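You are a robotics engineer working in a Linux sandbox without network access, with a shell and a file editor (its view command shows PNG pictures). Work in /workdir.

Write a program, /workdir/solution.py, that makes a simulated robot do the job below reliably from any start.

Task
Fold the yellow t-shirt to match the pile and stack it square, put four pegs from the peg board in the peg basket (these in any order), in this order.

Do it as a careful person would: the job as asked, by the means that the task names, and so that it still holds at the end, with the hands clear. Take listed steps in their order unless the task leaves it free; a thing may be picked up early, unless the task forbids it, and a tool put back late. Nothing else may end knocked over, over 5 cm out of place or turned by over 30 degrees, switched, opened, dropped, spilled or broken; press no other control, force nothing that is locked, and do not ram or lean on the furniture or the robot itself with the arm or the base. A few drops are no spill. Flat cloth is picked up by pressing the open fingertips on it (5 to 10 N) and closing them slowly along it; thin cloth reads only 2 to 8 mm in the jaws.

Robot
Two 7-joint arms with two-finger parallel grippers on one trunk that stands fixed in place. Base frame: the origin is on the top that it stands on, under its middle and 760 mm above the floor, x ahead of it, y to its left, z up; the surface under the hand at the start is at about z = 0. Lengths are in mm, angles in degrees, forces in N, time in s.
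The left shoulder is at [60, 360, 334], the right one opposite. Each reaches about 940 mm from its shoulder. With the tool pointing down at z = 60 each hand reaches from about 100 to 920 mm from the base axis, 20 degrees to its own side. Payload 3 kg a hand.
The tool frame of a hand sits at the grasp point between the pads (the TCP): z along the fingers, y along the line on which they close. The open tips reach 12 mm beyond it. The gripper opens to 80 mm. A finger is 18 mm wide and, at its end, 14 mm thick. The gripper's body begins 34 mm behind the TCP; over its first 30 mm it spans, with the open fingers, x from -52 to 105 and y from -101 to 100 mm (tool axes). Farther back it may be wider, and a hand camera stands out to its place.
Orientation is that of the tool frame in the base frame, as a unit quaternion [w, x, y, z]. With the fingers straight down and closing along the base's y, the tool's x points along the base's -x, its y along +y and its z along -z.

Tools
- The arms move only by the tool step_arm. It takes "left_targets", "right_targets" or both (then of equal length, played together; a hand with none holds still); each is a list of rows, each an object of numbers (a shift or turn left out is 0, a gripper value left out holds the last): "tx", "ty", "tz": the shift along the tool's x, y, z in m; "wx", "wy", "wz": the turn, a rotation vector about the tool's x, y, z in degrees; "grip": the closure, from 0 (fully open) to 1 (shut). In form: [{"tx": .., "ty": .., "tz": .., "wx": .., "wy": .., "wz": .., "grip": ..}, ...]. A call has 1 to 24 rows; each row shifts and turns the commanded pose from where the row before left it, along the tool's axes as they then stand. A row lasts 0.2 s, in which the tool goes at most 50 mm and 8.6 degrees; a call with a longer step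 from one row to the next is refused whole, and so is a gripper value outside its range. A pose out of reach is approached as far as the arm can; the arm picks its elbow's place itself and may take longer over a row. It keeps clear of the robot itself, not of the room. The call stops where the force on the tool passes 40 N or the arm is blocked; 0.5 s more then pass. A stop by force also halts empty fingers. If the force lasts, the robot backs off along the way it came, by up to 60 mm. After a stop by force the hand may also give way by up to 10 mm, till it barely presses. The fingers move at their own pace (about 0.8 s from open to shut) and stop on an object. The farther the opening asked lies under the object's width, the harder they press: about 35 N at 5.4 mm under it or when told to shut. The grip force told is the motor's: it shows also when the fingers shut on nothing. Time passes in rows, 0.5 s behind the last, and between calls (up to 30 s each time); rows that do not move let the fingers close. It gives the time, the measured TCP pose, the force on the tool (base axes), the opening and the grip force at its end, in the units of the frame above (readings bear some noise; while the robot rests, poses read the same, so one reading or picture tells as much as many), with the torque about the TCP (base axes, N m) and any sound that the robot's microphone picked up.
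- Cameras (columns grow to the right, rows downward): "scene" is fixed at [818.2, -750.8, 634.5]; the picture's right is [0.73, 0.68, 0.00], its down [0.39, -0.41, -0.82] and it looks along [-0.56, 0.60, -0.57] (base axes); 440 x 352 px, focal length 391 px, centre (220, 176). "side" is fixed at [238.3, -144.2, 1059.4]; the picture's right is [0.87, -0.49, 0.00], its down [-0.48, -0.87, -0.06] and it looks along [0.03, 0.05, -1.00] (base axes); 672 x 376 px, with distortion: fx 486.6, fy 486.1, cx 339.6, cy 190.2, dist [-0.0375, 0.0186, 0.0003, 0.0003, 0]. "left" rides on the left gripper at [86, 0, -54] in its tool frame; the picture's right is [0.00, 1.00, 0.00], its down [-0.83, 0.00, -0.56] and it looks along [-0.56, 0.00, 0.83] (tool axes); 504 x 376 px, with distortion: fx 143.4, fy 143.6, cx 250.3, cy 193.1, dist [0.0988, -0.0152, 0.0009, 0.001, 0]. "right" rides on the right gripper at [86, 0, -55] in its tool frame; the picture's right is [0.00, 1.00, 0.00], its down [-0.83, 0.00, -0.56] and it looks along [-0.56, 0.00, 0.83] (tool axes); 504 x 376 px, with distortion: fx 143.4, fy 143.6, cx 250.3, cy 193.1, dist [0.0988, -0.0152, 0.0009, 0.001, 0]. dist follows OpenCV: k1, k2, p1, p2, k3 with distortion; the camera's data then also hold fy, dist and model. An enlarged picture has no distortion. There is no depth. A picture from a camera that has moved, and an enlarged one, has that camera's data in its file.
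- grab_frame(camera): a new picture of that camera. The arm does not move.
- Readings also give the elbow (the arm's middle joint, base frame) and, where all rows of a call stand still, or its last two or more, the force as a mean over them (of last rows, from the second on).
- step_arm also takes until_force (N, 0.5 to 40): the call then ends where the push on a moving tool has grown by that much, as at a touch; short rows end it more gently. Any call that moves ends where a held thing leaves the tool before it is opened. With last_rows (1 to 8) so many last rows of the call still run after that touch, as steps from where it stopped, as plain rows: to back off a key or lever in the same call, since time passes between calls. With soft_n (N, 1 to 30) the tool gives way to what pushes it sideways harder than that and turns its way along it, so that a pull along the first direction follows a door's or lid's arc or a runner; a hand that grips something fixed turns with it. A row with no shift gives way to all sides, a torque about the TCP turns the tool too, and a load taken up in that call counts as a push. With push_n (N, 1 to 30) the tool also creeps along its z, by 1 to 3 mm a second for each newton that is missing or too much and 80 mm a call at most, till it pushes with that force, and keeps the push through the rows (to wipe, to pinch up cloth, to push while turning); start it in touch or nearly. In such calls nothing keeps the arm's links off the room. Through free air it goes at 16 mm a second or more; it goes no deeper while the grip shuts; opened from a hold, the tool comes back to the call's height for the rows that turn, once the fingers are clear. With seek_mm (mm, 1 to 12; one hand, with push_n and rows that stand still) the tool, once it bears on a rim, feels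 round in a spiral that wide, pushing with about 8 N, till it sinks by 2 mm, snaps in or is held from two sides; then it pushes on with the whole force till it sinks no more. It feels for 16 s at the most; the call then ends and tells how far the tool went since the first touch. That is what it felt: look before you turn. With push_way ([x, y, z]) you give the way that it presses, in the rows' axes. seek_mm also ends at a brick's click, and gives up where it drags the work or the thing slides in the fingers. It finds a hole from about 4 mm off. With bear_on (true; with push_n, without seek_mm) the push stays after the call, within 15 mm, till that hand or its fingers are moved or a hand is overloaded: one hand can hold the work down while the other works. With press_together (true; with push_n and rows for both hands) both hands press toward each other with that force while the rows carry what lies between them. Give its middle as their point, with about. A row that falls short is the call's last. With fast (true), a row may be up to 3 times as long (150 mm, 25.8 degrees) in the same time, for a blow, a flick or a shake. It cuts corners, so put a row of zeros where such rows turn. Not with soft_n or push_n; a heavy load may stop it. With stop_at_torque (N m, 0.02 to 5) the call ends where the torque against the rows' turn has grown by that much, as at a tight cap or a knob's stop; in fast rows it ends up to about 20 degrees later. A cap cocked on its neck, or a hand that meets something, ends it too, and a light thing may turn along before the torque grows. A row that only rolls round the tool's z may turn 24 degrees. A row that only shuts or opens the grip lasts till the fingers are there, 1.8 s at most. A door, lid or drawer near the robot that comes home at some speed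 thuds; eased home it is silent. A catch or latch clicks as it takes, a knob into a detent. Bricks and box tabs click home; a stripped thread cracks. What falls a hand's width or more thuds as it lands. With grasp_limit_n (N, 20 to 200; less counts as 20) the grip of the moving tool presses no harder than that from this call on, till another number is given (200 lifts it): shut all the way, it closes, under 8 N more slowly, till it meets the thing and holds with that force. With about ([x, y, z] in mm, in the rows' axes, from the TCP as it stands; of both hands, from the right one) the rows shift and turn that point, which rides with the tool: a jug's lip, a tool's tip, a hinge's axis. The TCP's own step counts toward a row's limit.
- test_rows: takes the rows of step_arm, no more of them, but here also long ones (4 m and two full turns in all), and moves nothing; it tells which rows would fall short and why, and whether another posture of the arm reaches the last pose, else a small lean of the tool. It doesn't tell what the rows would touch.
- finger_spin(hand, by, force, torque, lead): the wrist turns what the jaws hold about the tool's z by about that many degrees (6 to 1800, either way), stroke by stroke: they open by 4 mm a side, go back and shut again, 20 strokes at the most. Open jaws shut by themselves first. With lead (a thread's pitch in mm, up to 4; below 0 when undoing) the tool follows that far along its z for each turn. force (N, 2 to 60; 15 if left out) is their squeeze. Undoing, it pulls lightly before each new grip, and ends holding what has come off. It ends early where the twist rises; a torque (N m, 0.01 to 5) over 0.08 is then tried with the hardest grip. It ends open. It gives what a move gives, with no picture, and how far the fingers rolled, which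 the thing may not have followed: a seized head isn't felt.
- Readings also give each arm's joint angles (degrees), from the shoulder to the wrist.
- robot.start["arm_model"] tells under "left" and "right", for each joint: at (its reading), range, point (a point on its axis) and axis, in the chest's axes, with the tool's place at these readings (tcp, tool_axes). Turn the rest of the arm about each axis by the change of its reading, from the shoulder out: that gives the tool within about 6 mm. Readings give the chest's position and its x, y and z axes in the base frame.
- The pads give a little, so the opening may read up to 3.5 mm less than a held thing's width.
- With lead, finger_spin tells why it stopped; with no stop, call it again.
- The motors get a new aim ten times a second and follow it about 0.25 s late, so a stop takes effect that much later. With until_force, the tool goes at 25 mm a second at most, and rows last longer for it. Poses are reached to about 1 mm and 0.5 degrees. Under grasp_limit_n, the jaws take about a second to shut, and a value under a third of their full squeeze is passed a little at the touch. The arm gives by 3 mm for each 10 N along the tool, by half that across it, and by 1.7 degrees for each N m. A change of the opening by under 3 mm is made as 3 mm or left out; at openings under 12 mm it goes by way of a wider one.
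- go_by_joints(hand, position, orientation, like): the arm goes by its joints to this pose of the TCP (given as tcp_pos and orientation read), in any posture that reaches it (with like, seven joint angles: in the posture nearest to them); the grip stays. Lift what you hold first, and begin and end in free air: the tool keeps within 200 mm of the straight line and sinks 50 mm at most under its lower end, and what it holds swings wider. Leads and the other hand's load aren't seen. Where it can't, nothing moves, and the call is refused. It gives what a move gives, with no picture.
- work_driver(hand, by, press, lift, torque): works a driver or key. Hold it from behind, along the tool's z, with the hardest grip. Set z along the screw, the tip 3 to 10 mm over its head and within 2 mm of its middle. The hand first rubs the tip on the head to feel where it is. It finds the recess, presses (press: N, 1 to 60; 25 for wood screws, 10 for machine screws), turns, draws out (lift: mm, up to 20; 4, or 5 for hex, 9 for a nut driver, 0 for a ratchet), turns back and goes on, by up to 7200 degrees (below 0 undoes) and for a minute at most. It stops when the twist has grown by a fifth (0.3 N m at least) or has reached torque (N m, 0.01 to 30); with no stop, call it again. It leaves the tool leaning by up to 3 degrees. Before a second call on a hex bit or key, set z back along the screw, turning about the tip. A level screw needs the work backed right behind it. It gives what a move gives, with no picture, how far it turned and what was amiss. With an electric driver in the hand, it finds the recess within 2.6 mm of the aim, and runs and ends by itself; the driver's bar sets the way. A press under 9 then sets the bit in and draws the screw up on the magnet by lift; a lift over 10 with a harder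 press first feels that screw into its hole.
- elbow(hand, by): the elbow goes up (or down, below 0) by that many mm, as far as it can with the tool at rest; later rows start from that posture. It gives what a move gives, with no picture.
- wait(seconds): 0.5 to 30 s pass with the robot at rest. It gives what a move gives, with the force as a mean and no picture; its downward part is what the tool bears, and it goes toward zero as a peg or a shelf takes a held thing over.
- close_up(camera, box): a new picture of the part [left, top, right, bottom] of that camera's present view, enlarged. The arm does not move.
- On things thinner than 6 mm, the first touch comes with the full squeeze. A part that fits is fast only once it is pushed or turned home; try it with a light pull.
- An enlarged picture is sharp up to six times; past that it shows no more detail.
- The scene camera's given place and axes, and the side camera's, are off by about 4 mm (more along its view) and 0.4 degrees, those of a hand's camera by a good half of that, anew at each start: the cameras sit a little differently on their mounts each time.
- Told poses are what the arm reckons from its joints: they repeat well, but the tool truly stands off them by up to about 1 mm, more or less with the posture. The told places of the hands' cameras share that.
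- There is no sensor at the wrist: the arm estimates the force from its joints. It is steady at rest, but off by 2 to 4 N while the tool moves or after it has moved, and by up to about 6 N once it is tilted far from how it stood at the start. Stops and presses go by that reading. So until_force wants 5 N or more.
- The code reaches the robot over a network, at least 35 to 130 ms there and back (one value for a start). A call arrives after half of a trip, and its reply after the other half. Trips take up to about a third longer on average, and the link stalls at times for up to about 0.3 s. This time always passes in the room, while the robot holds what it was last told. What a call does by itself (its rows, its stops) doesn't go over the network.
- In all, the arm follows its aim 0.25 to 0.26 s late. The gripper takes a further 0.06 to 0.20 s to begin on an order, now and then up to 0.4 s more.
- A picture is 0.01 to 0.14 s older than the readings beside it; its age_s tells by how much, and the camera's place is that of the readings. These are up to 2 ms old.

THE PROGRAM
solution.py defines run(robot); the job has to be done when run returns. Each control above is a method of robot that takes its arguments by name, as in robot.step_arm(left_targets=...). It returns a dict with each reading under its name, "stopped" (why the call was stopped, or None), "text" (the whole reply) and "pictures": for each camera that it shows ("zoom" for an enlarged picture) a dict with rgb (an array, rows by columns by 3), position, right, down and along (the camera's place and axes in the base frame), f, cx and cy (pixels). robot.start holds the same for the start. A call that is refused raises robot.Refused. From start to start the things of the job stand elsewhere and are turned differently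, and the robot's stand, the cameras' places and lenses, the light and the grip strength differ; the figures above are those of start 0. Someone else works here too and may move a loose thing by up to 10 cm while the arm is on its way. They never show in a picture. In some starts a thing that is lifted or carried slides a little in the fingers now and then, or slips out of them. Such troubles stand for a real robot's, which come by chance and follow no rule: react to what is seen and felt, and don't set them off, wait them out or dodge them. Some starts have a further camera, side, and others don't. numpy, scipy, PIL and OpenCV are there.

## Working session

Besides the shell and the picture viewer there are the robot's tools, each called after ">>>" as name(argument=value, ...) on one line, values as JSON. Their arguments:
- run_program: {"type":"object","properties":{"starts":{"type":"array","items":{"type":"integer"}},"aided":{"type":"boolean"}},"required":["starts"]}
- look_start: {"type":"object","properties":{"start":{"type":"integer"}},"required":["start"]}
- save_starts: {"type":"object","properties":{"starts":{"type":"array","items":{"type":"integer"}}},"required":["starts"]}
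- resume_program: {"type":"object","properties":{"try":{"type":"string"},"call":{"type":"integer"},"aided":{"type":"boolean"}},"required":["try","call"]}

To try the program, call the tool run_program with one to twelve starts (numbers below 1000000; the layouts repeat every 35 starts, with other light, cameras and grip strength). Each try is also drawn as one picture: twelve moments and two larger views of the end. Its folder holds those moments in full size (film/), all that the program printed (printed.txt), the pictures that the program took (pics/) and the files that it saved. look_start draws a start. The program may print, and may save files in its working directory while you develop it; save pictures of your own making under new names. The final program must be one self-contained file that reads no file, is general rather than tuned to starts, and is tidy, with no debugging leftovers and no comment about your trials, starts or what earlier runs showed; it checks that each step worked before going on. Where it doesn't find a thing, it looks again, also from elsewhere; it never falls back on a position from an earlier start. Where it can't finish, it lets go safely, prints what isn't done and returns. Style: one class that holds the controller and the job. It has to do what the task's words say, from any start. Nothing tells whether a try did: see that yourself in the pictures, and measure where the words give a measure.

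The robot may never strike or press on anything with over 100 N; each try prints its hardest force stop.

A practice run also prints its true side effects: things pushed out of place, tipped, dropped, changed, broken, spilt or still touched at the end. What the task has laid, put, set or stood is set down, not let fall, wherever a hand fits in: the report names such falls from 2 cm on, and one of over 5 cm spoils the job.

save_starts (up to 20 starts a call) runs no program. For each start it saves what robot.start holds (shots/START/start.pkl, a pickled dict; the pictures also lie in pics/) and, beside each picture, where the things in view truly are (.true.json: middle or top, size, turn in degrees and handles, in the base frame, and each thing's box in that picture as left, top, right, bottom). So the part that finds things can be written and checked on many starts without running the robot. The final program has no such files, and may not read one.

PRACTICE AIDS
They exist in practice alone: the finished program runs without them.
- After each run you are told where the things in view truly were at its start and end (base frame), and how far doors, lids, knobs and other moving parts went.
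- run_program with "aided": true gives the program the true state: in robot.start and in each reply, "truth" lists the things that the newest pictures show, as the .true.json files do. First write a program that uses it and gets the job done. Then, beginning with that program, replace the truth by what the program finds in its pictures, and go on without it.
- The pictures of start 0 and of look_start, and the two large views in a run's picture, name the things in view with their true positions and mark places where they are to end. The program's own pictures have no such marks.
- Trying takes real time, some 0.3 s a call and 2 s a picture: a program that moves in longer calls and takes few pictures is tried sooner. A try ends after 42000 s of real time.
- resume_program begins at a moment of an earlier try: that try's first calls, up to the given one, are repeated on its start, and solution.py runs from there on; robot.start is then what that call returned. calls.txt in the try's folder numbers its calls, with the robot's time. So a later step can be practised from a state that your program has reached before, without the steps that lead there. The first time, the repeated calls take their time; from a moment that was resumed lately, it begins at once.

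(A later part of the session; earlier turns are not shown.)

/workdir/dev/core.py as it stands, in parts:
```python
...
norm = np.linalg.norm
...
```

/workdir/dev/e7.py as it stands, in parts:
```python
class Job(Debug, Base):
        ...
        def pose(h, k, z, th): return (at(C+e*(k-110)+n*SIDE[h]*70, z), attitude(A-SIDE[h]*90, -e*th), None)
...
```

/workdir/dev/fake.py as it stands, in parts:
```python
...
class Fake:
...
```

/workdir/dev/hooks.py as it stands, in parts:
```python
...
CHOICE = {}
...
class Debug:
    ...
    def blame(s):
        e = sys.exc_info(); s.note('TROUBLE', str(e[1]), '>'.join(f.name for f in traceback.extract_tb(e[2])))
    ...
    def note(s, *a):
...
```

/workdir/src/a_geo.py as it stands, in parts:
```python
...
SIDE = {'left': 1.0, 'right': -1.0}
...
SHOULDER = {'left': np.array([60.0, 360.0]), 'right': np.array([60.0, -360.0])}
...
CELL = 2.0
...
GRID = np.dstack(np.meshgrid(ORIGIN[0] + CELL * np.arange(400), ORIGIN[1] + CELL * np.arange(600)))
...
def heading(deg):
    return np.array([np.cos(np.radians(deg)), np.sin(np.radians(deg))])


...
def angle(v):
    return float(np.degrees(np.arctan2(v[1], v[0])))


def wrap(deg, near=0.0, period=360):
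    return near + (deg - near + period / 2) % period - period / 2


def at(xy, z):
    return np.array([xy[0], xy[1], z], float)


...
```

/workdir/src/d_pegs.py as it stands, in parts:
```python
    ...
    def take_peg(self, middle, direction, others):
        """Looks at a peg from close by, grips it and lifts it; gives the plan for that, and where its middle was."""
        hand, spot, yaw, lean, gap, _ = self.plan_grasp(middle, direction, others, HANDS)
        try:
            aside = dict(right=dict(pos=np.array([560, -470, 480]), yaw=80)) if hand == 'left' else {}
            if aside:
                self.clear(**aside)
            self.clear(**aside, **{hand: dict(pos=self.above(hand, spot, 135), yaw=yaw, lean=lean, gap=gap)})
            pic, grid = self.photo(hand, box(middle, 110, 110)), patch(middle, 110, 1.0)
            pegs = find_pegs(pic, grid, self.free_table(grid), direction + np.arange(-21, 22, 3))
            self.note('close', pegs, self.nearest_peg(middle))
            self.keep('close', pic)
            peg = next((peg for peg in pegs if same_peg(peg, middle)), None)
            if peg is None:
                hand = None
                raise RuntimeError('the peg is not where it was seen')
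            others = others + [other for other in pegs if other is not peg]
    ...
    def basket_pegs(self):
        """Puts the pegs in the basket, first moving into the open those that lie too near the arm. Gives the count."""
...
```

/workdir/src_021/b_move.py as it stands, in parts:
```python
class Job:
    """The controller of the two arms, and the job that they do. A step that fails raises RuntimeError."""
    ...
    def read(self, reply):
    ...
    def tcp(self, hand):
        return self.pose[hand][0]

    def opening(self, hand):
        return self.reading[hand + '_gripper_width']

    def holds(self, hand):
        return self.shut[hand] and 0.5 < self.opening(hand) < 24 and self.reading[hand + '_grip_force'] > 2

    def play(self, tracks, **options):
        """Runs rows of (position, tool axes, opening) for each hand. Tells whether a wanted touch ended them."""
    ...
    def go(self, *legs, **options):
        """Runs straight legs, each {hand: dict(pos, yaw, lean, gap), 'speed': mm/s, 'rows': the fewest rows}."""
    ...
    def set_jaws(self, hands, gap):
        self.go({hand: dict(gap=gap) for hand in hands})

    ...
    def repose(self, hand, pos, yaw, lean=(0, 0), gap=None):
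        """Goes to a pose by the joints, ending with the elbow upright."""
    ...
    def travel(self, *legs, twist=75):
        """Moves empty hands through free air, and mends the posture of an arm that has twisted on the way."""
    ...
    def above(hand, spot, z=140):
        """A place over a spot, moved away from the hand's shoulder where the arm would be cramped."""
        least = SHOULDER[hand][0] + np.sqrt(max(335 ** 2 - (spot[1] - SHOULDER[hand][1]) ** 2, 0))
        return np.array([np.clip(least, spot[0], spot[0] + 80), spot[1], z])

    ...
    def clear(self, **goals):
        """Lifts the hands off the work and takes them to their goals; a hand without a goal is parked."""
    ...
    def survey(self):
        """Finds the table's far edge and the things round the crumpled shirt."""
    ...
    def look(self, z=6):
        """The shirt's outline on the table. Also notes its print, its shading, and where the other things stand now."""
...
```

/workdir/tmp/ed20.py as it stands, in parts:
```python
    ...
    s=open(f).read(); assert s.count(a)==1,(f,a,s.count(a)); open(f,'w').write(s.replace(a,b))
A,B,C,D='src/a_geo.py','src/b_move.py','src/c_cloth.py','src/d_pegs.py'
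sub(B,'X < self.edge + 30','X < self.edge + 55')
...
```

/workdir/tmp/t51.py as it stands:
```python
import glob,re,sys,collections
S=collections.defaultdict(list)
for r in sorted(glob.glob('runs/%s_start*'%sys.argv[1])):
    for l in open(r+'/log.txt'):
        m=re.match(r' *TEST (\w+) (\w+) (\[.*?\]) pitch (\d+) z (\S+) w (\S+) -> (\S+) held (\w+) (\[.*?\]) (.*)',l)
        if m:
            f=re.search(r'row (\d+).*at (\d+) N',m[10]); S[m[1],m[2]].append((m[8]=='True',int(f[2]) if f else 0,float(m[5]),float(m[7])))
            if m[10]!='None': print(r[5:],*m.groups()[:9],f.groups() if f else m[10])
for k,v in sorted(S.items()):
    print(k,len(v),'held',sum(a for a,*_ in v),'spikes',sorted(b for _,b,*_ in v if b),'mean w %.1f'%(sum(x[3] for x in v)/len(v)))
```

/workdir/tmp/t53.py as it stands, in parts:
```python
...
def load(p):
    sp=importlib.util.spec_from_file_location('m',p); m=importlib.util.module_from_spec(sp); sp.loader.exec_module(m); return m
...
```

```bash
cd /workdir; python3 - <<'E'
def sub(s,a,b):
    assert s.count(a)==1,(s.count(a),a); return s.replace(a,b)
s=open('src/d_pegs.py').read()
s=sub(s,'''            aside = dict(right=dict(pos=np.array([560, -470, 480]), yaw=80)) if hand == 'left' else {}
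            if aside:
                self.clear(**aside)
            self.clear(**aside, **{hand: dict(pos=self.above(hand, spot, 135), yaw=yaw, lean=lean, gap=gap)})
''','''            goals = {hand: dict(pos=self.above(hand, spot, 135), yaw=yaw, lean=lean, gap=gap)}
            if hand == 'left':
                goals['right'] = dict(pos=np.array([560, -470, 480]), yaw=80)
                self.clear(right=goals['right'])
                self.travel(dict(left=dict(pos=np.array([420, -60, 280]), yaw=yaw, gap=gap)))
                self.repose('left', **goals['left'])
            self.clear(**goals)
''')
open('src/d_pegs.py','w').write(s)
E
cat > dev/v23.py <<'E'
def variant(st): return dict(st=st or 0)
def test(j,hand,spot,kind):
    yaw=wrap(angle(spot-SHOULDER[hand]),-SIDE[hand]*90); gap=30
    lean=-dict(V=0,P=8).get(kind,24)*heading(yaw)+2*(kind=='R')*heading(yaw+90)
    P=lambda z,**m: {hand:dict(pos=at(spot,z),yaw=yaw,lean=lean,**m)}
    if j.tcp(hand)[2]>130: j.travel({hand:dict(pos=j.above(hand,spot),yaw=yaw,lean=lean,gap=gap)})
    j.go(dict(P(36,gap=gap),speed=250,rows=4),dict(P(20),speed=80))
    row=lambda g,up=0: (j.pose[hand][0]+(0,0,up),j.pose[hand][1],g)
    why=None; F=[]
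    try:
        if kind in 'AVPR': j.play({hand:[row(g) for g in 4*[gap]+[0]]},push_n=7)
        else:
            up=dict(C=1,D=2)[kind]
            j.play({hand:[row(g) for g in 6*[gap]]},push_n=7); F.append(j.reading[hand+'_ft_force'][2])
            j.play({hand:[row(None,up),row(0,up)]})
    except RuntimeError as e: why=str(e)[:110]
    F.append(j.reading[hand+'_ft_force'][2]); z=j.tcp(hand)[2]; w=j.opening(hand)
    j.note('TEST','bare',kind,spot,'pitch %.0f z %.1f w %.1f -> %.1f'%(norm(lean),z,w,j.opening(hand)),'held',bool(j.holds(hand)),F,why)
def main(j):
    j.survey(); cloth=j.look(); st=CHOICE['st']
    free=(CELL*ndi.distance_transform_edt(~cloth)>80)&(j.room>110)&(X<j.edge-60)&(X>200)&(abs(Y)<200)&(norm(GRID-SHOULDER['left'],axis=2)>300)&(norm(GRID-SHOULDER['left'],axis=2)<560)
    if free.any():
        spot=GRID[free][norm(GRID[free]-(300,130),axis=1).argmin()]; j.clear()
        for k in range(24):
            try: test(j,'left',spot+(k%5,k%3),'ACDPRV'[(k+st)%6])
            except RuntimeError: j.blame()
        j.set_jaws(['left'],30); j.clear()
    n=[0]; f=j.set_down; g=j.put_in_basket
    def fumble(hand):
        n[0]+=1
        if st%2==0 and n[0]==1+st//2%3:
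            p=j.tcp(hand); j.go({hand:dict(pos=at(0.5*p[:2]+0.5*np.array([420,-130]),95),lean=j.lean[hand]),'speed':250}); j.set_jaws([hand],40); j.note('FUMBLE',j.tcp(hand)); raise RuntimeError('fumble')
    def sd(hand,spot,yaw,lean,start):
        if start==40: fumble(hand)
        f(hand,spot,yaw,lean,start)
    def pb(*a): fumble('right'); g(*a)
    j.set_down=sd; j.put_in_basket=pb
    print('pegs',j.basket_pegs()); j.clear()
E
python3 build.py dev dev/v23.py; cat > tmp/dry12.py <<'E'
import sys,os,pickle,glob,json,numpy as np,cv2
sys.path[:0]=['/workdir','/workdir/dev']; os.chdir('/workdir/tmp/dry')
from fake import Fake; import solution as S; from solution import *
S.DRY=True
run='/workdir/runs/021_start31/'
L=lambda p:pickle.load(open(p,'rb'))
d=L(run+'01_survey.pkl'); pg=L(sorted(glob.glob(run+'*_pegs.pkl'))[0]); cl=L(sorted(glob.glob(run+'*_close.pkl'))[0])
def pics(s,c):
    z=s.r[c+'_tcp_pos'][2]; e=d if z>500 else pg if z>200 else cl; return e['pic'],e['truth']
r=Fake(31,pics); j=Job(r); j.keep=lambda *a,**k:None; S.CHOICE['st']=30
k=[0]; f=j.locate_basket
def lb(n):
    k[0]+=1
    if k[0]>4: raise SystemExit
    return f(n)
j.locate_basket=lb
S.main(j)
E
rm -f tmp/dry/log.txt; time python3 tmp/dry12.py | sort | uniq -c | sort -rn | head -20; grep -E 'TEST|TROUBLE|plan|pegs' tmp/dry/log.txt | cut -c1-200 | tail -24
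```

```text
1499 lines
      1 JOINTS main>basket_pegs>take_peg>repose>go_by_joints left [ 324. -296.  135.] [ 68.  41.   0.  88.   0.  51. -32.] 0
      1 JOINTS main>basket_pegs>take_peg>repose>go_by_joints left [ 278. -290.  135.] [ 71.  37.   0.  95.   0.  48. -24.] 0
      1 JOINTS main>basket_pegs>take_peg>repose>go_by_joints left [ 234. -272.  135.] [ 75.  32.   0. 103.   0.  45. -25.] 0
    TEST bare D [378.0, 150.0] pitch 24 z 17.0 w 4.0 -> 4.0 held True [0.0, 0.0] None
    TEST bare P [379.0, 148.0] pitch 8 z 15.0 w 4.0 -> 4.0 held True [0.0] None
    TEST bare R [380.0, 149.0] pitch 24 z 15.0 w 4.0 -> 4.0 held True [0.0] None
    TEST bare V [381.0, 150.0] pitch 0 z 15.0 w 4.0 -> 4.0 held True [0.0] None
    pegs [[1.0800000429153442, [369.6, -360.0], 80], [0.9200000166893005, [231.6, -288.0], 80], [0.8799999952316284, [277.6, -292.0], 85], [0.8600000143051147, [323.6, -296.0], 80]]
    pegs [[1.0800000429153442, [369.6, -360.0], 80], [0.9800000190734863, [232.0, -286.0], 80], [0.949999988079071, [278.0, -290.0], 85], [0.9300000071525574, [324.0, -296.0], 80]]
    plan 0.33 right [369.6, -360.0] 80.0 [0.0, 0.0] 34.0 True
    plan 0.23 right [370.6, -359.0] 83.0 [0.0, 0.0] 34.0 True
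    TROUBLE the peg is not in the jaws basket_pegs>take_peg
    pegs [[1.0800000429153442, [369.6, -360.0], 80], [0.9200000166893005, [231.6, -288.0], 80], [0.8799999952316284, [277.6, -292.0], 85], [0.8600000143051147, [323.6, -296.0], 80]]
    pegs [[1.0800000429153442, [369.6, -360.0], 80], [0.9800000190734863, [232.0, -286.0], 80], [0.949999988079071, [278.0, -290.0], 85], [0.9300000071525574, [324.0, -296.0], 80]]
    plan 30.3 left [324.0, -296.0] -100.0 [0.0, 0.0] 34.0 False
    plan 30.3 left [324.0, -295.0] -100.0 [0.0, 0.0] 34.0 False
    TROUBLE the peg is not in the jaws basket_pegs>take_peg
    pegs [[1.0800000429153442, [369.6, -360.0], 80], [0.9200000166893005, [231.6, -288.0], 80], [0.8799999952316284, [277.6, -292.0], 85], [0.8600000143051147, [323.6, -296.0], 80]]
    pegs [[1.0800000429153442, [369.6, -360.0], 80], [0.9800000190734863, [232.0, -286.0], 80], [0.949999988079071, [278.0, -290.0], 85], [0.9300000071525574, [324.0, -296.0], 80]]
    plan 30.2 left [278.0, -290.0] -95.0 [0.0, 0.0] 34.0 False
    plan 30.2 left [277.0, -290.0] -95.0 [0.0, 0.0] 34.0 False
    TROUBLE the peg is not in the jaws basket_pegs>take_peg
    pegs [[1.0800000429153442, [369.6, -360.0], 80], [0.9200000166893005, [231.6, -288.0], 80], [0.8799999952316284, [277.6, -292.0], 85], [0.8600000143051147, [323.6, -296.0], 80]]
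    pegs [[1.0800000429153442, [369.6, -360.0], 80], [0.9800000190734863, [232.0, -286.0], 80], [0.949999988079071, [278.0, -290.0], 85], [0.9300000071525574, [324.0, -296.0], 80]]
    plan 35.0 left [234.4, -272.2] -100.0 [0.0, 0.0] 34.0 False
    plan 36.7 left [232.4, -271.2] -100.0 [-0.9, -4.9] 34.0 False
    TROUBLE the peg is not in the jaws basket_pegs>take_peg
real	0m34.455s
user	0m34.310s
sys	0m0.216s
```

>>> run_program(starts=[31,33,2,4,5,6,9,10,22,24,28,32], aided=true)

```text
start 31: the program ran to its end; ended at 386 s after 225 calls; force stops 0; side effects: none; picture: runs/023_start31/film.png
truly, at the start (base frame, mm): yellow t-shirt middle [328.0, -26.0, 30.0], its own corners (two of the hem, then the upper outer ends) [[312.0, -63.0, 1.0], [309.0, -11.0, 1.0], [308.0, 87.0, 1.0], [387.0, -66.0, 1.0]], the middle of its top edge [314.0, -7.0, 46.0], 20% lying open; peg middle [367.0, -361.0, 18.0], turned 81.0 degrees; peg basket top [496.0, -344.0, 5.0], turned 95.0 degrees; peg middle [323.0, -296.0, 18.0], turned 81.0 degrees; peg middle [277.0, -292.0, 18.0], turned 86.0 degrees; peg middle [231.0, -287.0, 18.0], turned 79.0 degrees; peg basket middle [496.0, -344.0, 25.0], turned 95.0 degrees; peg board middle [300.0, -294.0, 5.0], turned 84.0 degrees
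truly, at the end (base frame, mm): yellow t-shirt middle [328.0, -25.0, 30.0], its own corners (two of the hem, then the upper outer ends) [[312.0, -63.0, 1.0], [309.0, -11.0, 1.0], [308.0, 87.0, 1.0], [387.0, -66.0, 1.0]], the middle of its top edge [314.0, -7.0, 46.0], 20% lying open; peg middle [517.0, -345.0, 13.0], turned 96.0 degrees; peg basket top [497.0, -343.0, 5.0], turned 95.0 degrees; peg middle [476.0, -343.0, 13.0], turned 96.0 degrees; peg middle [490.0, -329.0, 29.0], turned 7.0 degrees; peg middle [499.0, -368.0, 29.0], turned 8.0 degrees; folded blue t-shirt middle [363.0, 368.0, 41.0], turned 84.0 degrees; folded white t-shirt middle [362.0, 378.0, 20.0], turned 83.0 degrees; linen board middle [363.0, 370.0, 5.0], turned 83.0 degrees; peg basket middle [497.0, -343.0, 25.0], turned 95.0 degrees; peg board middle [300.0, -294.0, 5.0], turned 84.0 degrees; wooden tea box lid middle [200.0, 664.0, 71.0], turned to -0.0 degrees (shut 0.0, open 105.0)
truly, parts that move: wooden tea box lid turns from 0 (shut) to 105 (open) degrees: -0 at the start, -0 to -0 on the way, -0 at the end
pegs 4

start 33: the program ran to its end; ended at 451 s after 256 calls; force stops 2, the hardest at 40 N; side effects: none; picture: runs/023_start33/film.png
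truly, at the start (base frame, mm): yellow t-shirt middle [376.0, -44.0, 30.0], its own corners (two of the hem, then the upper outer ends) [[392.0, -7.0, 1.0], [395.0, -59.0, 1.0], [396.0, -157.0, 1.0], [317.0, -4.0, 1.0]], the middle of its top edge [390.0, -63.0, 46.0], 20% lying open; peg middle [308.0, -391.0, 18.0], turned 101.0 degrees; peg basket top [529.0, -421.0, 5.0], turned 84.0 degrees; peg middle [254.0, -437.0, 18.0], turned 79.0 degrees; peg middle [399.0, -377.0, 18.0], turned 103.0 degrees; peg middle [353.0, -384.0, 18.0], turned 96.0 degrees; peg board middle [330.0, -388.0, 5.0], turned 99.0 degrees; peg basket middle [529.0, -421.0, 25.0], turned 84.0 degrees
truly, at the end (base frame, mm): yellow t-shirt middle [377.0, -42.0, 28.0], its own corners (two of the hem, then the upper outer ends) [[392.0, -7.0, 1.0], [395.0, -59.0, 1.0], [396.0, -156.0, 1.0], [317.0, -4.0, 1.0]], the middle of its top edge [394.0, -58.0, 45.0], 20% lying open; peg middle [546.0, -427.0, 13.0], turned 84.0 degrees; peg basket top [531.0, -421.0, 5.0], turned 84.0 degrees; peg middle [528.0, -400.0, 29.0], turned -6.0 degrees; peg middle [509.0, -420.0, 13.0], turned 86.0 degrees; peg middle [529.0, -439.0, 29.0], turned -6.0 degrees; folded blue t-shirt middle [431.0, 307.0, 41.0], turned 78.0 degrees; folded white t-shirt middle [431.0, 316.0, 20.0], turned 77.0 degrees; peg board middle [330.0, -388.0, 5.0], turned 99.0 degrees; linen board middle [431.0, 309.0, 5.0], turned 77.0 degrees; peg basket middle [531.0, -421.0, 25.0], turned 84.0 degrees; wooden tea box lid middle [250.0, 614.0, 71.0], turned to -0.0 degrees (shut 0.0, open 105.0); wooden tea box middle [250.0, 615.0, 34.0], turned 0.0 degrees
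truly, parts that move: wooden tea box lid turns from 0 (shut) to 105 (open) degrees: -0 at the start, -0 to -0 on the way, -0 at the end
pegs 4

start 2: the program ran to its end; ended at 450 s after 254 calls; force stops 2, the hardest at 72 N; side effects: none; picture: runs/023_start2/film.png
truly, at the start (base frame, mm): yellow t-shirt middle [386.0, -47.0, 30.0], its own corners (two of the hem, then the upper outer ends) [[315.0, -55.0, 2.0], [370.0, -49.0, 1.0], [422.0, -149.0, 1.0], [326.0, 28.0, 1.0]], the middle of its top edge [473.0, -74.0, 4.0], 20% lying open; peg middle [248.0, -344.0, 16.0], turned -82.0 degrees; peg basket top [553.0, -372.0, 5.0], turned 89.0 degrees; peg middle [314.0, -383.0, 18.0], turned 56.0 degrees; peg middle [322.0, -506.0, 8.0], turned 147.0 degrees; peg middle [351.0, -410.0, 18.0], turned 51.0 degrees; peg board middle [332.0, -396.0, 5.0], turned 54.0 degrees; peg basket middle [553.0, -372.0, 25.0], turned 89.0 degrees
truly, at the end (base frame, mm): yellow t-shirt middle [388.0, -42.0, 27.0], its own corners (two of the hem, then the upper outer ends) [[315.0, -55.0, 2.0], [371.0, -48.0, 1.0], [427.0, -147.0, 1.0], [326.0, 28.0, 1.0]], the middle of its top edge [475.0, -74.0, 4.0], 20% lying open; peg middle [574.0, -376.0, 13.0], turned -91.0 degrees; peg basket top [556.0, -372.0, 5.0], turned 89.0 degrees; peg middle [533.0, -371.0, 13.0], turned 90.0 degrees; peg middle [557.0, -353.0, 29.0], turned 0.0 degrees; peg middle [555.0, -390.0, 29.0], turned -180.0 degrees; folded blue t-shirt middle [391.0, 307.0, 41.0], turned 89.0 degrees; folded white t-shirt middle [389.0, 314.0, 20.0], turned 87.0 degrees; peg board middle [332.0, -396.0, 5.0], turned 54.0 degrees; linen board middle [391.0, 310.0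, 5.0], turned 88.0 degrees; peg basket middle [556.0, -372.0, 25.0], turned 89.0 degrees; wooden tea box lid middle [250.0, 614.0, 71.0], turned to -0.0 degrees (shut 0.0, open 105.0); wooden tea box middle [250.0, 615.0, 34.0], turned 0.0 degrees
truly, parts that move: wooden tea box lid turns from 0 (shut) to 105 (open) degrees: -0 at the start, -0 to -0 on the way, -0 at the end
pegs 4

start 4: the program ran to its end; ended at 393 s after 234 calls; force stops 0; side effects: none; picture: runs/023_start4/film.png
truly, at the start (base frame, mm): yellow t-shirt middle [326.0, 6.0, 30.0], its own corners (two of the hem, then the upper outer ends) [[342.0, 43.0, 1.0], [345.0, -9.0, 1.0], [346.0, -107.0, 1.0], [267.0, 46.0, 1.0]], the middle of its top edge [340.0, -13.0, 46.0], 20% lying open; peg middle [271.0, -302.0, 18.0], turned 84.0 degrees; peg basket top [490.0, -370.0, 5.0], turned 84.0 degrees; peg middle [317.0, -309.0, 18.0], turned 79.0 degrees; peg middle [204.0, -263.0, 17.0], turned 175.0 degrees; peg middle [362.0, -316.0, 18.0], turned 86.0 degrees; peg basket middle [490.0, -370.0, 25.0], turned 84.0 degrees; peg board middle [294.0, -306.0, 5.0], turned 82.0 degrees; folded blue t-shirt middle [370.0, 366.0, 41.0], turned 104.0 degrees; folded white t-shirt middle [366.0, 364.0, 20.0], turned 103.0 degrees
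truly, at the end (base frame, mm): yellow t-shirt middle [326.0, 6.0, 30.0], its own corners (two of the hem, then the upper outer ends) [[342.0, 43.0, 1.0], [345.0, -9.0, 1.0], [346.0, -107.0, 1.0], [267.0, 46.0, 1.0]], the middle of its top edge [340.0, -13.0, 46.0], 20% lying open; peg middle [508.0, -377.0, 13.0], turned 82.0 degrees; peg basket top [491.0, -370.0, 5.0], turned 84.0 degrees; peg middle [470.0, -366.0, 13.0], turned 84.0 degrees; peg middle [495.0, -352.0, 29.0], turned -6.0 degrees; peg middle [487.0, -391.0, 29.0], turned -8.0 degrees; folded blue t-shirt middle [370.0, 366.0, 41.0], turned 104.0 degrees; folded white t-shirt middle [366.0, 364.0, 20.0], turned 103.0 degrees; linen board middle [369.0, 368.0, 5.0], turned 103.0 degrees; peg basket middle [491.0, -370.0, 25.0], turned 84.0 degrees; peg board middle [294.0, -306.0, 5.0], turned 82.0 degrees; wooden tea box lid middle [200.0, 664.0, 71.0], turned to -0.0 degrees (shut 0.0, open 105.0)
truly, parts that move: wooden tea box lid turns from 0 (shut) to 105 (open) degrees: -0 at the start, -0 to -0 on the way, -0 at the end
pegs 4

start 5: the program ran to its end; ended at 444 s after 247 calls; force stops 6, the hardest at 78 N; side effects: none; picture: runs/023_start5/film.png
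truly, at the start (base frame, mm): yellow t-shirt middle [376.0, -44.0, 30.0], its own corners (two of the hem, then the upper outer ends) [[392.0, -7.0, 1.0], [395.0, -59.0, 1.0], [396.0, -157.0, 1.0], [317.0, -4.0, 1.0]], the middle of its top edge [390.0, -63.0, 46.0], 20% lying open; peg middle [355.0, -380.0, 18.0], turned 90.0 degrees; peg basket top [534.0, -352.0, 5.0], turned 89.0 degrees; peg middle [242.0, -381.0, 18.0], turned -171.0 degrees; peg middle [403.0, -332.0, 18.0], turned -107.0 degrees; peg middle [309.0, -382.0, 18.0], turned 95.0 degrees; peg basket middle [534.0, -352.0, 25.0], turned 89.0 degrees; peg board middle [332.0, -381.0, 5.0], turned 93.0 degrees
truly, at the end (base frame, mm): yellow t-shirt middle [378.0, -40.0, 28.0], its own corners (two of the hem, then the upper outer ends) [[392.0, -7.0, 1.0], [395.0, -59.0, 1.0], [396.0, -156.0, 1.0], [317.0, -4.0, 1.0]], the middle of its top edge [408.0, -56.0, 51.0], 20% lying open; peg middle [547.0, -352.0, 13.0], turned -90.0 degrees; peg basket top [531.0, -351.0, 5.0], turned 90.0 degrees; peg middle [505.0, -358.0, 13.0], turned 90.0 degrees; peg middle [529.0, -371.0, 29.0], turned 0.0 degrees; peg middle [520.0, -332.0, 29.0], turned 174.0 degrees; folded blue t-shirt middle [431.0, 279.0, 41.0], turned 117.0 degrees; peg board middle [332.0, -381.0, 5.0], turned 93.0 degrees; folded white t-shirt middle [427.0, 286.0, 20.0], turned 115.0 degrees; peg basket middle [531.0, -351.0, 25.0], turned 90.0 degrees; linen board middle [429.0, 281.0, 5.0], turned 116.0 degrees; wooden tea box lid middle [250.0, 614.0, 71.0], turned to -0.0 degrees (shut 0.0, open 105.0); wooden tea box middle [250.0, 615.0, 34.0], turned 0.0 degrees
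truly, parts that move: wooden tea box lid turns from 0 (shut) to 105 (open) degrees: -0 at the start, -0 to -0 on the way, -0 at the end
pegs 4

start 6: the program ran to its end; ended at 418 s after 237 calls; force stops 1, the hardest at 40 N; side effects: none; picture: runs/023_start6/film.png
truly, at the start (base frame, mm): yellow t-shirt middle [378.0, -75.0, 30.0], its own corners (two of the hem, then the upper outer ends) [[362.0, -113.0, 1.0], [359.0, -61.0, 1.0], [358.0, 37.0, 1.0], [437.0, -116.0, 1.0]], the middle of its top edge [364.0, -57.0, 46.0], 20% lying open; peg middle [380.0, -388.0, 18.0], turned 88.0 degrees; peg basket top [535.0, -385.0, 5.0], turned 92.0 degrees; peg middle [335.0, -389.0, 18.0], turned 93.0 degrees; peg middle [426.0, -387.0, 18.0], turned 95.0 degrees; peg middle [264.0, -371.0, 18.0], turned -44.0 degrees; peg basket middle [535.0, -385.0, 25.0], turned 92.0 degrees; peg board middle [357.0, -389.0, 5.0], turned 91.0 degrees; folded blue t-shirt middle [432.0, 319.0, 41.0], turned 108.0 degrees; folded white t-shirt middle [428.0, 321.0, 20.0], turned 107.0 degrees; linen board middle [431.0, 322.0, 5.0], turned 108.0 degrees
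truly, at the end (base frame, mm): yellow t-shirt middle [389.0, -59.0, 24.0], its own corners (two of the hem, then the upper outer ends) [[362.0, -112.0, 1.0], [359.0, -61.0, 1.0], [363.0, 40.0, 1.0], [440.0, -116.0, 1.0]], the middle of its top edge [389.0, -28.0, 42.0], 23% lying open; peg middle [547.0, -389.0, 13.0], turned 89.0 degrees; peg basket top [531.0, -386.0, 5.0], turned 91.0 degrees; peg middle [506.0, -391.0, 13.0], turned 90.0 degrees; peg middle [525.0, -369.0, 29.0], turned -1.0 degrees; peg middle [534.0, -405.0, 29.0], turned -177.0 degrees; folded blue t-shirt middle [432.0, 319.0, 41.0], turned 108.0 degrees; folded white t-shirt middle [428.0, 321.0, 20.0], turned 107.0 degrees; peg board middle [358.0, -389.0, 5.0], turned 91.0 degrees; linen board middle [431.0, 322.0, 5.0], turned 108.0 degrees; peg basket middle [531.0, -386.0, 25.0], turned 91.0 degrees; wooden tea box lid middle [250.0, 614.0, 71.0], turned to -0.0 degrees (shut 0.0, open 105.0); wooden tea box middle [250.0, 615.0, 34.0], turned 0.0 degrees
truly, parts that move: wooden tea box lid turns from 0 (shut) to 105 (open) degrees: -0 at the start, -0 to -0 on the way, -0 at the end
pegs 4

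start 9: the program ran to its end; ended at 376 s after 214 calls; force stops 0; side effects: none; picture: runs/023_start9/film.png
truly, at the start (base frame, mm): yellow t-shirt middle [328.0, 24.0, 30.0], its own corners (two of the hem, then the upper outer ends) [[312.0, -13.0, 1.0], [309.0, 39.0, 1.0], [308.0, 137.0, 1.0], [387.0, -16.0, 1.0]], the middle of its top edge [314.0, 43.0, 46.0], 20% lying open; peg middle [356.0, -240.0, 18.0], turned 102.0 degrees; peg basket top [491.0, -280.0, 5.0], turned 97.0 degrees; peg middle [311.0, -247.0, 18.0], turned 95.0 degrees; peg middle [254.0, -325.0, 18.0], turned -172.0 degrees; peg middle [265.0, -253.0, 18.0], turned 100.0 degrees; peg basket middle [491.0, -280.0, 25.0], turned 97.0 degrees; peg board middle [288.0, -250.0, 5.0], turned 98.0 degrees
truly, at the end (base frame, mm): yellow t-shirt middle [328.0, 25.0, 30.0], its own corners (two of the hem, then the upper outer ends) [[312.0, -13.0, 1.0], [309.0, 39.0, 1.0], [308.0, 137.0, 1.0], [387.0, -16.0, 1.0]], the middle of its top edge [314.0, 43.0, 46.0], 20% lying open; peg middle [506.0, -281.0, 13.0], turned 98.0 degrees; peg basket top [492.0, -280.0, 5.0], turned 97.0 degrees; peg middle [487.0, -297.0, 29.0], turned 8.0 degrees; peg middle [468.0, -282.0, 13.0], turned 98.0 degrees; peg middle [489.0, -258.0, 29.0], turned -172.0 degrees; folded blue t-shirt middle [320.0, 387.0, 41.0], turned 73.0 degrees; folded white t-shirt middle [321.0, 393.0, 20.0], turned 72.0 degrees; linen board middle [321.0, 390.0, 5.0], turned 72.0 degrees; peg basket middle [492.0, -280.0, 25.0], turned 97.0 degrees; peg board middle [288.0, -250.0, 5.0], turned 98.0 degrees
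pegs 4

start 10: the program ran to its end; ended at 383 s after 227 calls; force stops 0; side effects: none; picture: runs/023_start10/film.png
truly, at the start (base frame, mm): yellow t-shirt middle [376.0, 56.0, 30.0], its own corners (two of the hem, then the upper outer ends) [[392.0, 93.0, 1.0], [395.0, 41.0, 1.0], [396.0, -57.0, 1.0], [317.0, 96.0, 1.0]], the middle of its top edge [390.0, 37.0, 46.0], 20% lying open; peg middle [323.0, -299.0, 18.0], turned 87.0 degrees; peg basket top [542.0, -275.0, 5.0], turned 79.0 degrees; peg middle [409.0, -267.0, 18.0], turned 85.0 degrees; peg middle [279.0, -383.0, 8.0], turned -3.0 degrees; peg middle [368.0, -303.0, 18.0], turned 82.0 degrees; peg board middle [345.0, -301.0, 5.0], turned 85.0 degrees; peg basket middle [542.0, -275.0, 25.0], turned 79.0 degrees
truly, at the end (base frame, mm): yellow t-shirt middle [376.0, 56.0, 29.0], its own corners (two of the hem, then the upper outer ends) [[392.0, 93.0, 1.0], [395.0, 41.0, 1.0], [396.0, -57.0, 1.0], [317.0, 96.0, 1.0]], the middle of its top edge [390.0, 37.0, 46.0], 20% lying open; peg middle [563.0, -282.0, 13.0], turned 80.0 degrees; peg basket top [546.0, -274.0, 5.0], turned 79.0 degrees; peg middle [527.0, -269.0, 13.0], turned 80.0 degrees; peg middle [547.0, -255.0, 29.0], turned -12.0 degrees; peg middle [532.0, -294.0, 29.0], turned 168.0 degrees; folded blue t-shirt middle [428.0, 373.0, 41.0], turned 81.0 degrees; folded white t-shirt middle [428.0, 385.0, 20.0], turned 80.0 degrees; linen board middle [428.0, 375.0, 5.0], turned 81.0 degrees; peg board middle [345.0, -301.0, 5.0], turned 85.0 degrees; peg basket middle [546.0, -274.0, 25.0], turned 79.0 degrees; wooden tea box lid middle [250.0, 714.0, 71.0], turned to -0.0 degrees (shut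 0.0, open 105.0)
truly, parts that move: wooden tea box lid turns from 0 (shut) to 105 (open) degrees: -0 at the start, -0 to -0 on the way, -0 at the end
pegs 4

start 22: the program ran to its end; ended at 366 s after 212 calls; force stops 1, the hardest at 40 N; side effects: none; picture: runs/023_start22/film.png
truly, at the start (base frame, mm): yellow t-shirt middle [376.0, -44.0, 30.0], its own corners (two of the hem, then the upper outer ends) [[392.0, -7.0, 1.0], [395.0, -59.0, 1.0], [396.0, -157.0, 1.0], [317.0, -4.0, 1.0]], the middle of its top edge [390.0, -63.0, 46.0], 20% lying open; peg middle [256.0, -333.0, 18.0], turned 118.0 degrees; peg basket top [535.0, -408.0, 5.0], turned 103.0 degrees; peg middle [358.0, -381.0, 18.0], turned 76.0 degrees; peg middle [403.0, -390.0, 18.0], turned 83.0 degrees; peg middle [312.0, -373.0, 18.0], turned 81.0 degrees; peg basket middle [535.0, -408.0, 25.0], turned 103.0 degrees; peg board middle [335.0, -377.0, 5.0], turned 79.0 degrees
truly, at the end (base frame, mm): yellow t-shirt middle [377.0, -42.0, 29.0], its own corners (two of the hem, then the upper outer ends) [[392.0, -7.0, 1.0], [395.0, -59.0, 1.0], [396.0, -156.0, 1.0], [317.0, -4.0, 1.0]], the middle of its top edge [405.0, -63.0, 51.0], 20% lying open; peg middle [555.0, -408.0, 13.0], turned 100.0 degrees; peg basket top [536.0, -408.0, 5.0], turned 103.0 degrees; peg middle [515.0, -417.0, 13.0], turned 100.0 degrees; peg middle [528.0, -384.0, 29.0], turned 14.0 degrees; peg middle [537.0, -423.0, 29.0], turned 14.0 degrees; folded blue t-shirt middle [396.0, 320.0, 41.0], turned 99.0 degrees; folded white t-shirt middle [391.0, 319.0, 20.0], turned 98.0 degrees; peg board middle [335.0, -377.0, 5.0], turned 79.0 degrees; linen board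 middle [395.0, 323.0, 5.0], turned 98.0 degrees; peg basket middle [536.0, -408.0, 25.0], turned 103.0 degrees; wooden tea box lid middle [250.0, 614.0, 71.0], turned to -0.0 degrees (shut 0.0, open 105.0); wooden tea box middle [250.0, 615.0, 34.0], turned 0.0 degrees
truly, parts that move: wooden tea box lid turns from 0 (shut) to 105 (open) degrees: -0 at the start, -0 to -0 on the way, -0 at the end
pegs 4

start 24: the program ran to its end; ended at 414 s after 234 calls; force stops 0; side effects: none; picture: runs/023_start24/film.png
truly, at the start (base frame, mm): yellow t-shirt middle [318.0, -22.0, 30.0], its own corners (two of the hem, then the upper outer ends) [[389.0, -15.0, 2.0], [334.0, -21.0, 1.0], [282.0, 79.0, 1.0], [378.0, -98.0, 1.0]], the middle of its top edge [231.0, 4.0, 4.0], 20% lying open; peg middle [218.0, -322.0, 18.0], turned -72.0 degrees; peg basket top [489.0, -353.0, 5.0], turned 83.0 degrees; peg middle [370.0, -338.0, 18.0], turned 98.0 degrees; peg middle [278.0, -344.0, 18.0], turned 96.0 degrees; peg middle [324.0, -341.0, 18.0], turned 91.0 degrees; peg basket middle [489.0, -353.0, 25.0], turned 83.0 degrees; peg board middle [301.0, -343.0, 5.0], turned 94.0 degrees
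truly, at the end (base frame, mm): yellow t-shirt middle [318.0, -23.0, 30.0], its own corners (two of the hem, then the upper outer ends) [[389.0, -15.0, 2.0], [334.0, -21.0, 1.0], [282.0, 79.0, 1.0], [378.0, -98.0, 1.0]], the middle of its top edge [231.0, 4.0, 4.0], 20% lying open; peg middle [508.0, -353.0, 13.0], turned 84.0 degrees; peg basket top [491.0, -353.0, 5.0], turned 84.0 degrees; peg middle [470.0, -349.0, 13.0], turned 84.0 degrees; peg middle [491.0, -333.0, 29.0], turned -8.0 degrees; peg middle [490.0, -372.0, 29.0], turned 172.0 degrees; folded blue t-shirt middle [369.0, 343.0, 41.0], turned 121.0 degrees; folded white t-shirt middle [366.0, 350.0, 20.0], turned 120.0 degrees; peg basket middle [491.0, -353.0, 25.0], turned 84.0 degrees; linen board middle [367.0, 345.0, 5.0], turned 120.0 degrees; peg board middle [301.0, -343.0, 5.0], turned 94.0 degrees; wooden tea box lid middle [200.0, 664.0, 71.0], turned to -0.0 degrees (shut 0.0, open 105.0)
truly, parts that move: wooden tea box lid turns from 0 (shut) to 105 (open) degrees: -0 at the start, -0 to -0 on the way, -0 at the end
pegs 4

start 28: the program ran to its end; ended at 389 s after 220 calls; force stops 2, the hardest at 75 N; side effects: none; picture: runs/023_start28/film.png
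truly, at the start (base frame, mm): yellow t-shirt middle [386.0, -47.0, 30.0], its own corners (two of the hem, then the upper outer ends) [[315.0, -55.0, 2.0], [370.0, -49.0, 1.0], [422.0, -149.0, 1.0], [326.0, 28.0, 1.0]], the middle of its top edge [473.0, -74.0, 4.0], 20% lying open; peg middle [405.0, -428.0, 18.0], turned 78.0 degrees; peg basket top [538.0, -405.0, 5.0], turned 94.0 degrees; peg middle [316.0, -403.0, 18.0], turned 76.0 degrees; peg middle [272.0, -390.0, 18.0], turned 69.0 degrees; peg middle [361.0, -416.0, 18.0], turned 71.0 degrees; peg basket middle [538.0, -405.0, 25.0], turned 94.0 degrees; peg board middle [338.0, -409.0, 5.0], turned 74.0 degrees
truly, at the end (base frame, mm): yellow t-shirt middle [386.0, -47.0, 23.0], its own corners (two of the hem, then the upper outer ends) [[311.0, -54.0, 2.0], [368.0, -55.0, 1.0], [425.0, -149.0, 1.0], [326.0, 30.0, 1.0]], the middle of its top edge [481.0, -71.0, 4.0], 21% lying open; peg middle [553.0, -410.0, 13.0], turned 94.0 degrees; peg basket top [537.0, -406.0, 5.0], turned 94.0 degrees; peg middle [511.0, -413.0, 13.0], turned 94.0 degrees; peg middle [531.0, -385.0, 29.0], turned 3.0 degrees; peg middle [538.0, -425.0, 29.0], turned 2.0 degrees; folded blue t-shirt middle [392.0, 283.0, 41.0], turned 77.0 degrees; folded white t-shirt middle [393.0, 292.0, 20.0], turned 76.0 degrees; peg board middle [338.0, -409.0, 5.0], turned 74.0 degrees; linen board middle [392.0, 286.0, 5.0], turned 76.0 degrees; peg basket middle [537.0, -406.0, 25.0], turned 94.0 degrees; wooden tea box lid middle [250.0, 614.0, 71.0], turned to -0.0 degrees (shut 0.0, open 105.0); wooden tea box middle [250.0, 615.0, 34.0], turned 0.0 degrees
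truly, parts that move: wooden tea box lid turns from 0 (shut) to 105 (open) degrees: -0 at the start, -0 to -0 on the way, -0 at the end
pegs 4

start 32: the program ran to its end; ended at 316 s after 200 calls; force stops 0; side effects: none; picture: runs/023_start32/film.png
truly, at the start (base frame, mm): yellow t-shirt middle [368.0, 28.0, 30.0], its own corners (two of the hem, then the upper outer ends) [[439.0, 35.0, 2.0], [384.0, 29.0, 1.0], [332.0, 129.0, 1.0], [428.0, -48.0, 1.0]], the middle of its top edge [281.0, 54.0, 4.0], 20% lying open; peg middle [365.0, -242.0, 18.0], turned 89.0 degrees; peg basket top [542.0, -270.0, 5.0], turned 100.0 degrees; peg middle [273.0, -245.0, 18.0], turned 87.0 degrees; peg middle [424.0, -209.0, 18.0], turned 113.0 degrees; peg middle [319.0, -244.0, 18.0], turned 94.0 degrees; peg basket middle [542.0, -270.0, 25.0], turned 100.0 degrees; peg board middle [342.0, -243.0, 5.0], turned 92.0 degrees
truly, at the end (base frame, mm): yellow t-shirt middle [368.0, 27.0, 29.0], its own corners (two of the hem, then the upper outer ends) [[439.0, 35.0, 2.0], [384.0, 29.0, 1.0], [332.0, 129.0, 1.0], [428.0, -48.0, 1.0]], the middle of its top edge [281.0, 54.0, 4.0], 20% lying open; peg middle [564.0, -269.0, 13.0], turned 100.0 degrees; peg basket top [544.0, -270.0, 5.0], turned 100.0 degrees; peg middle [526.0, -276.0, 13.0], turned 100.0 degrees; peg middle [535.0, -250.0, 29.0], turned 10.0 degrees; peg middle [547.0, -287.0, 29.0], turned 10.0 degrees; folded blue t-shirt middle [382.0, 387.0, 41.0], turned 79.0 degrees; folded white t-shirt middle [382.0, 397.0, 20.0], turned 77.0 degrees; linen board middle [383.0, 389.0, 5.0], turned 78.0 degrees; peg board middle [342.0, -243.0, 5.0], turned 92.0 degrees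; peg basket middle [544.0, -270.0, 25.0], turned 100.0 degrees; wooden tea box lid middle [250.0, 714.0, 71.0], turned to -0.0 degrees (shut 0.0, open 105.0)
truly, parts that move: wooden tea box lid turns from 0 (shut) to 105 (open) degrees: -0 at the start, -0 to -0 on the way, -0 at the end
pegs 4
```

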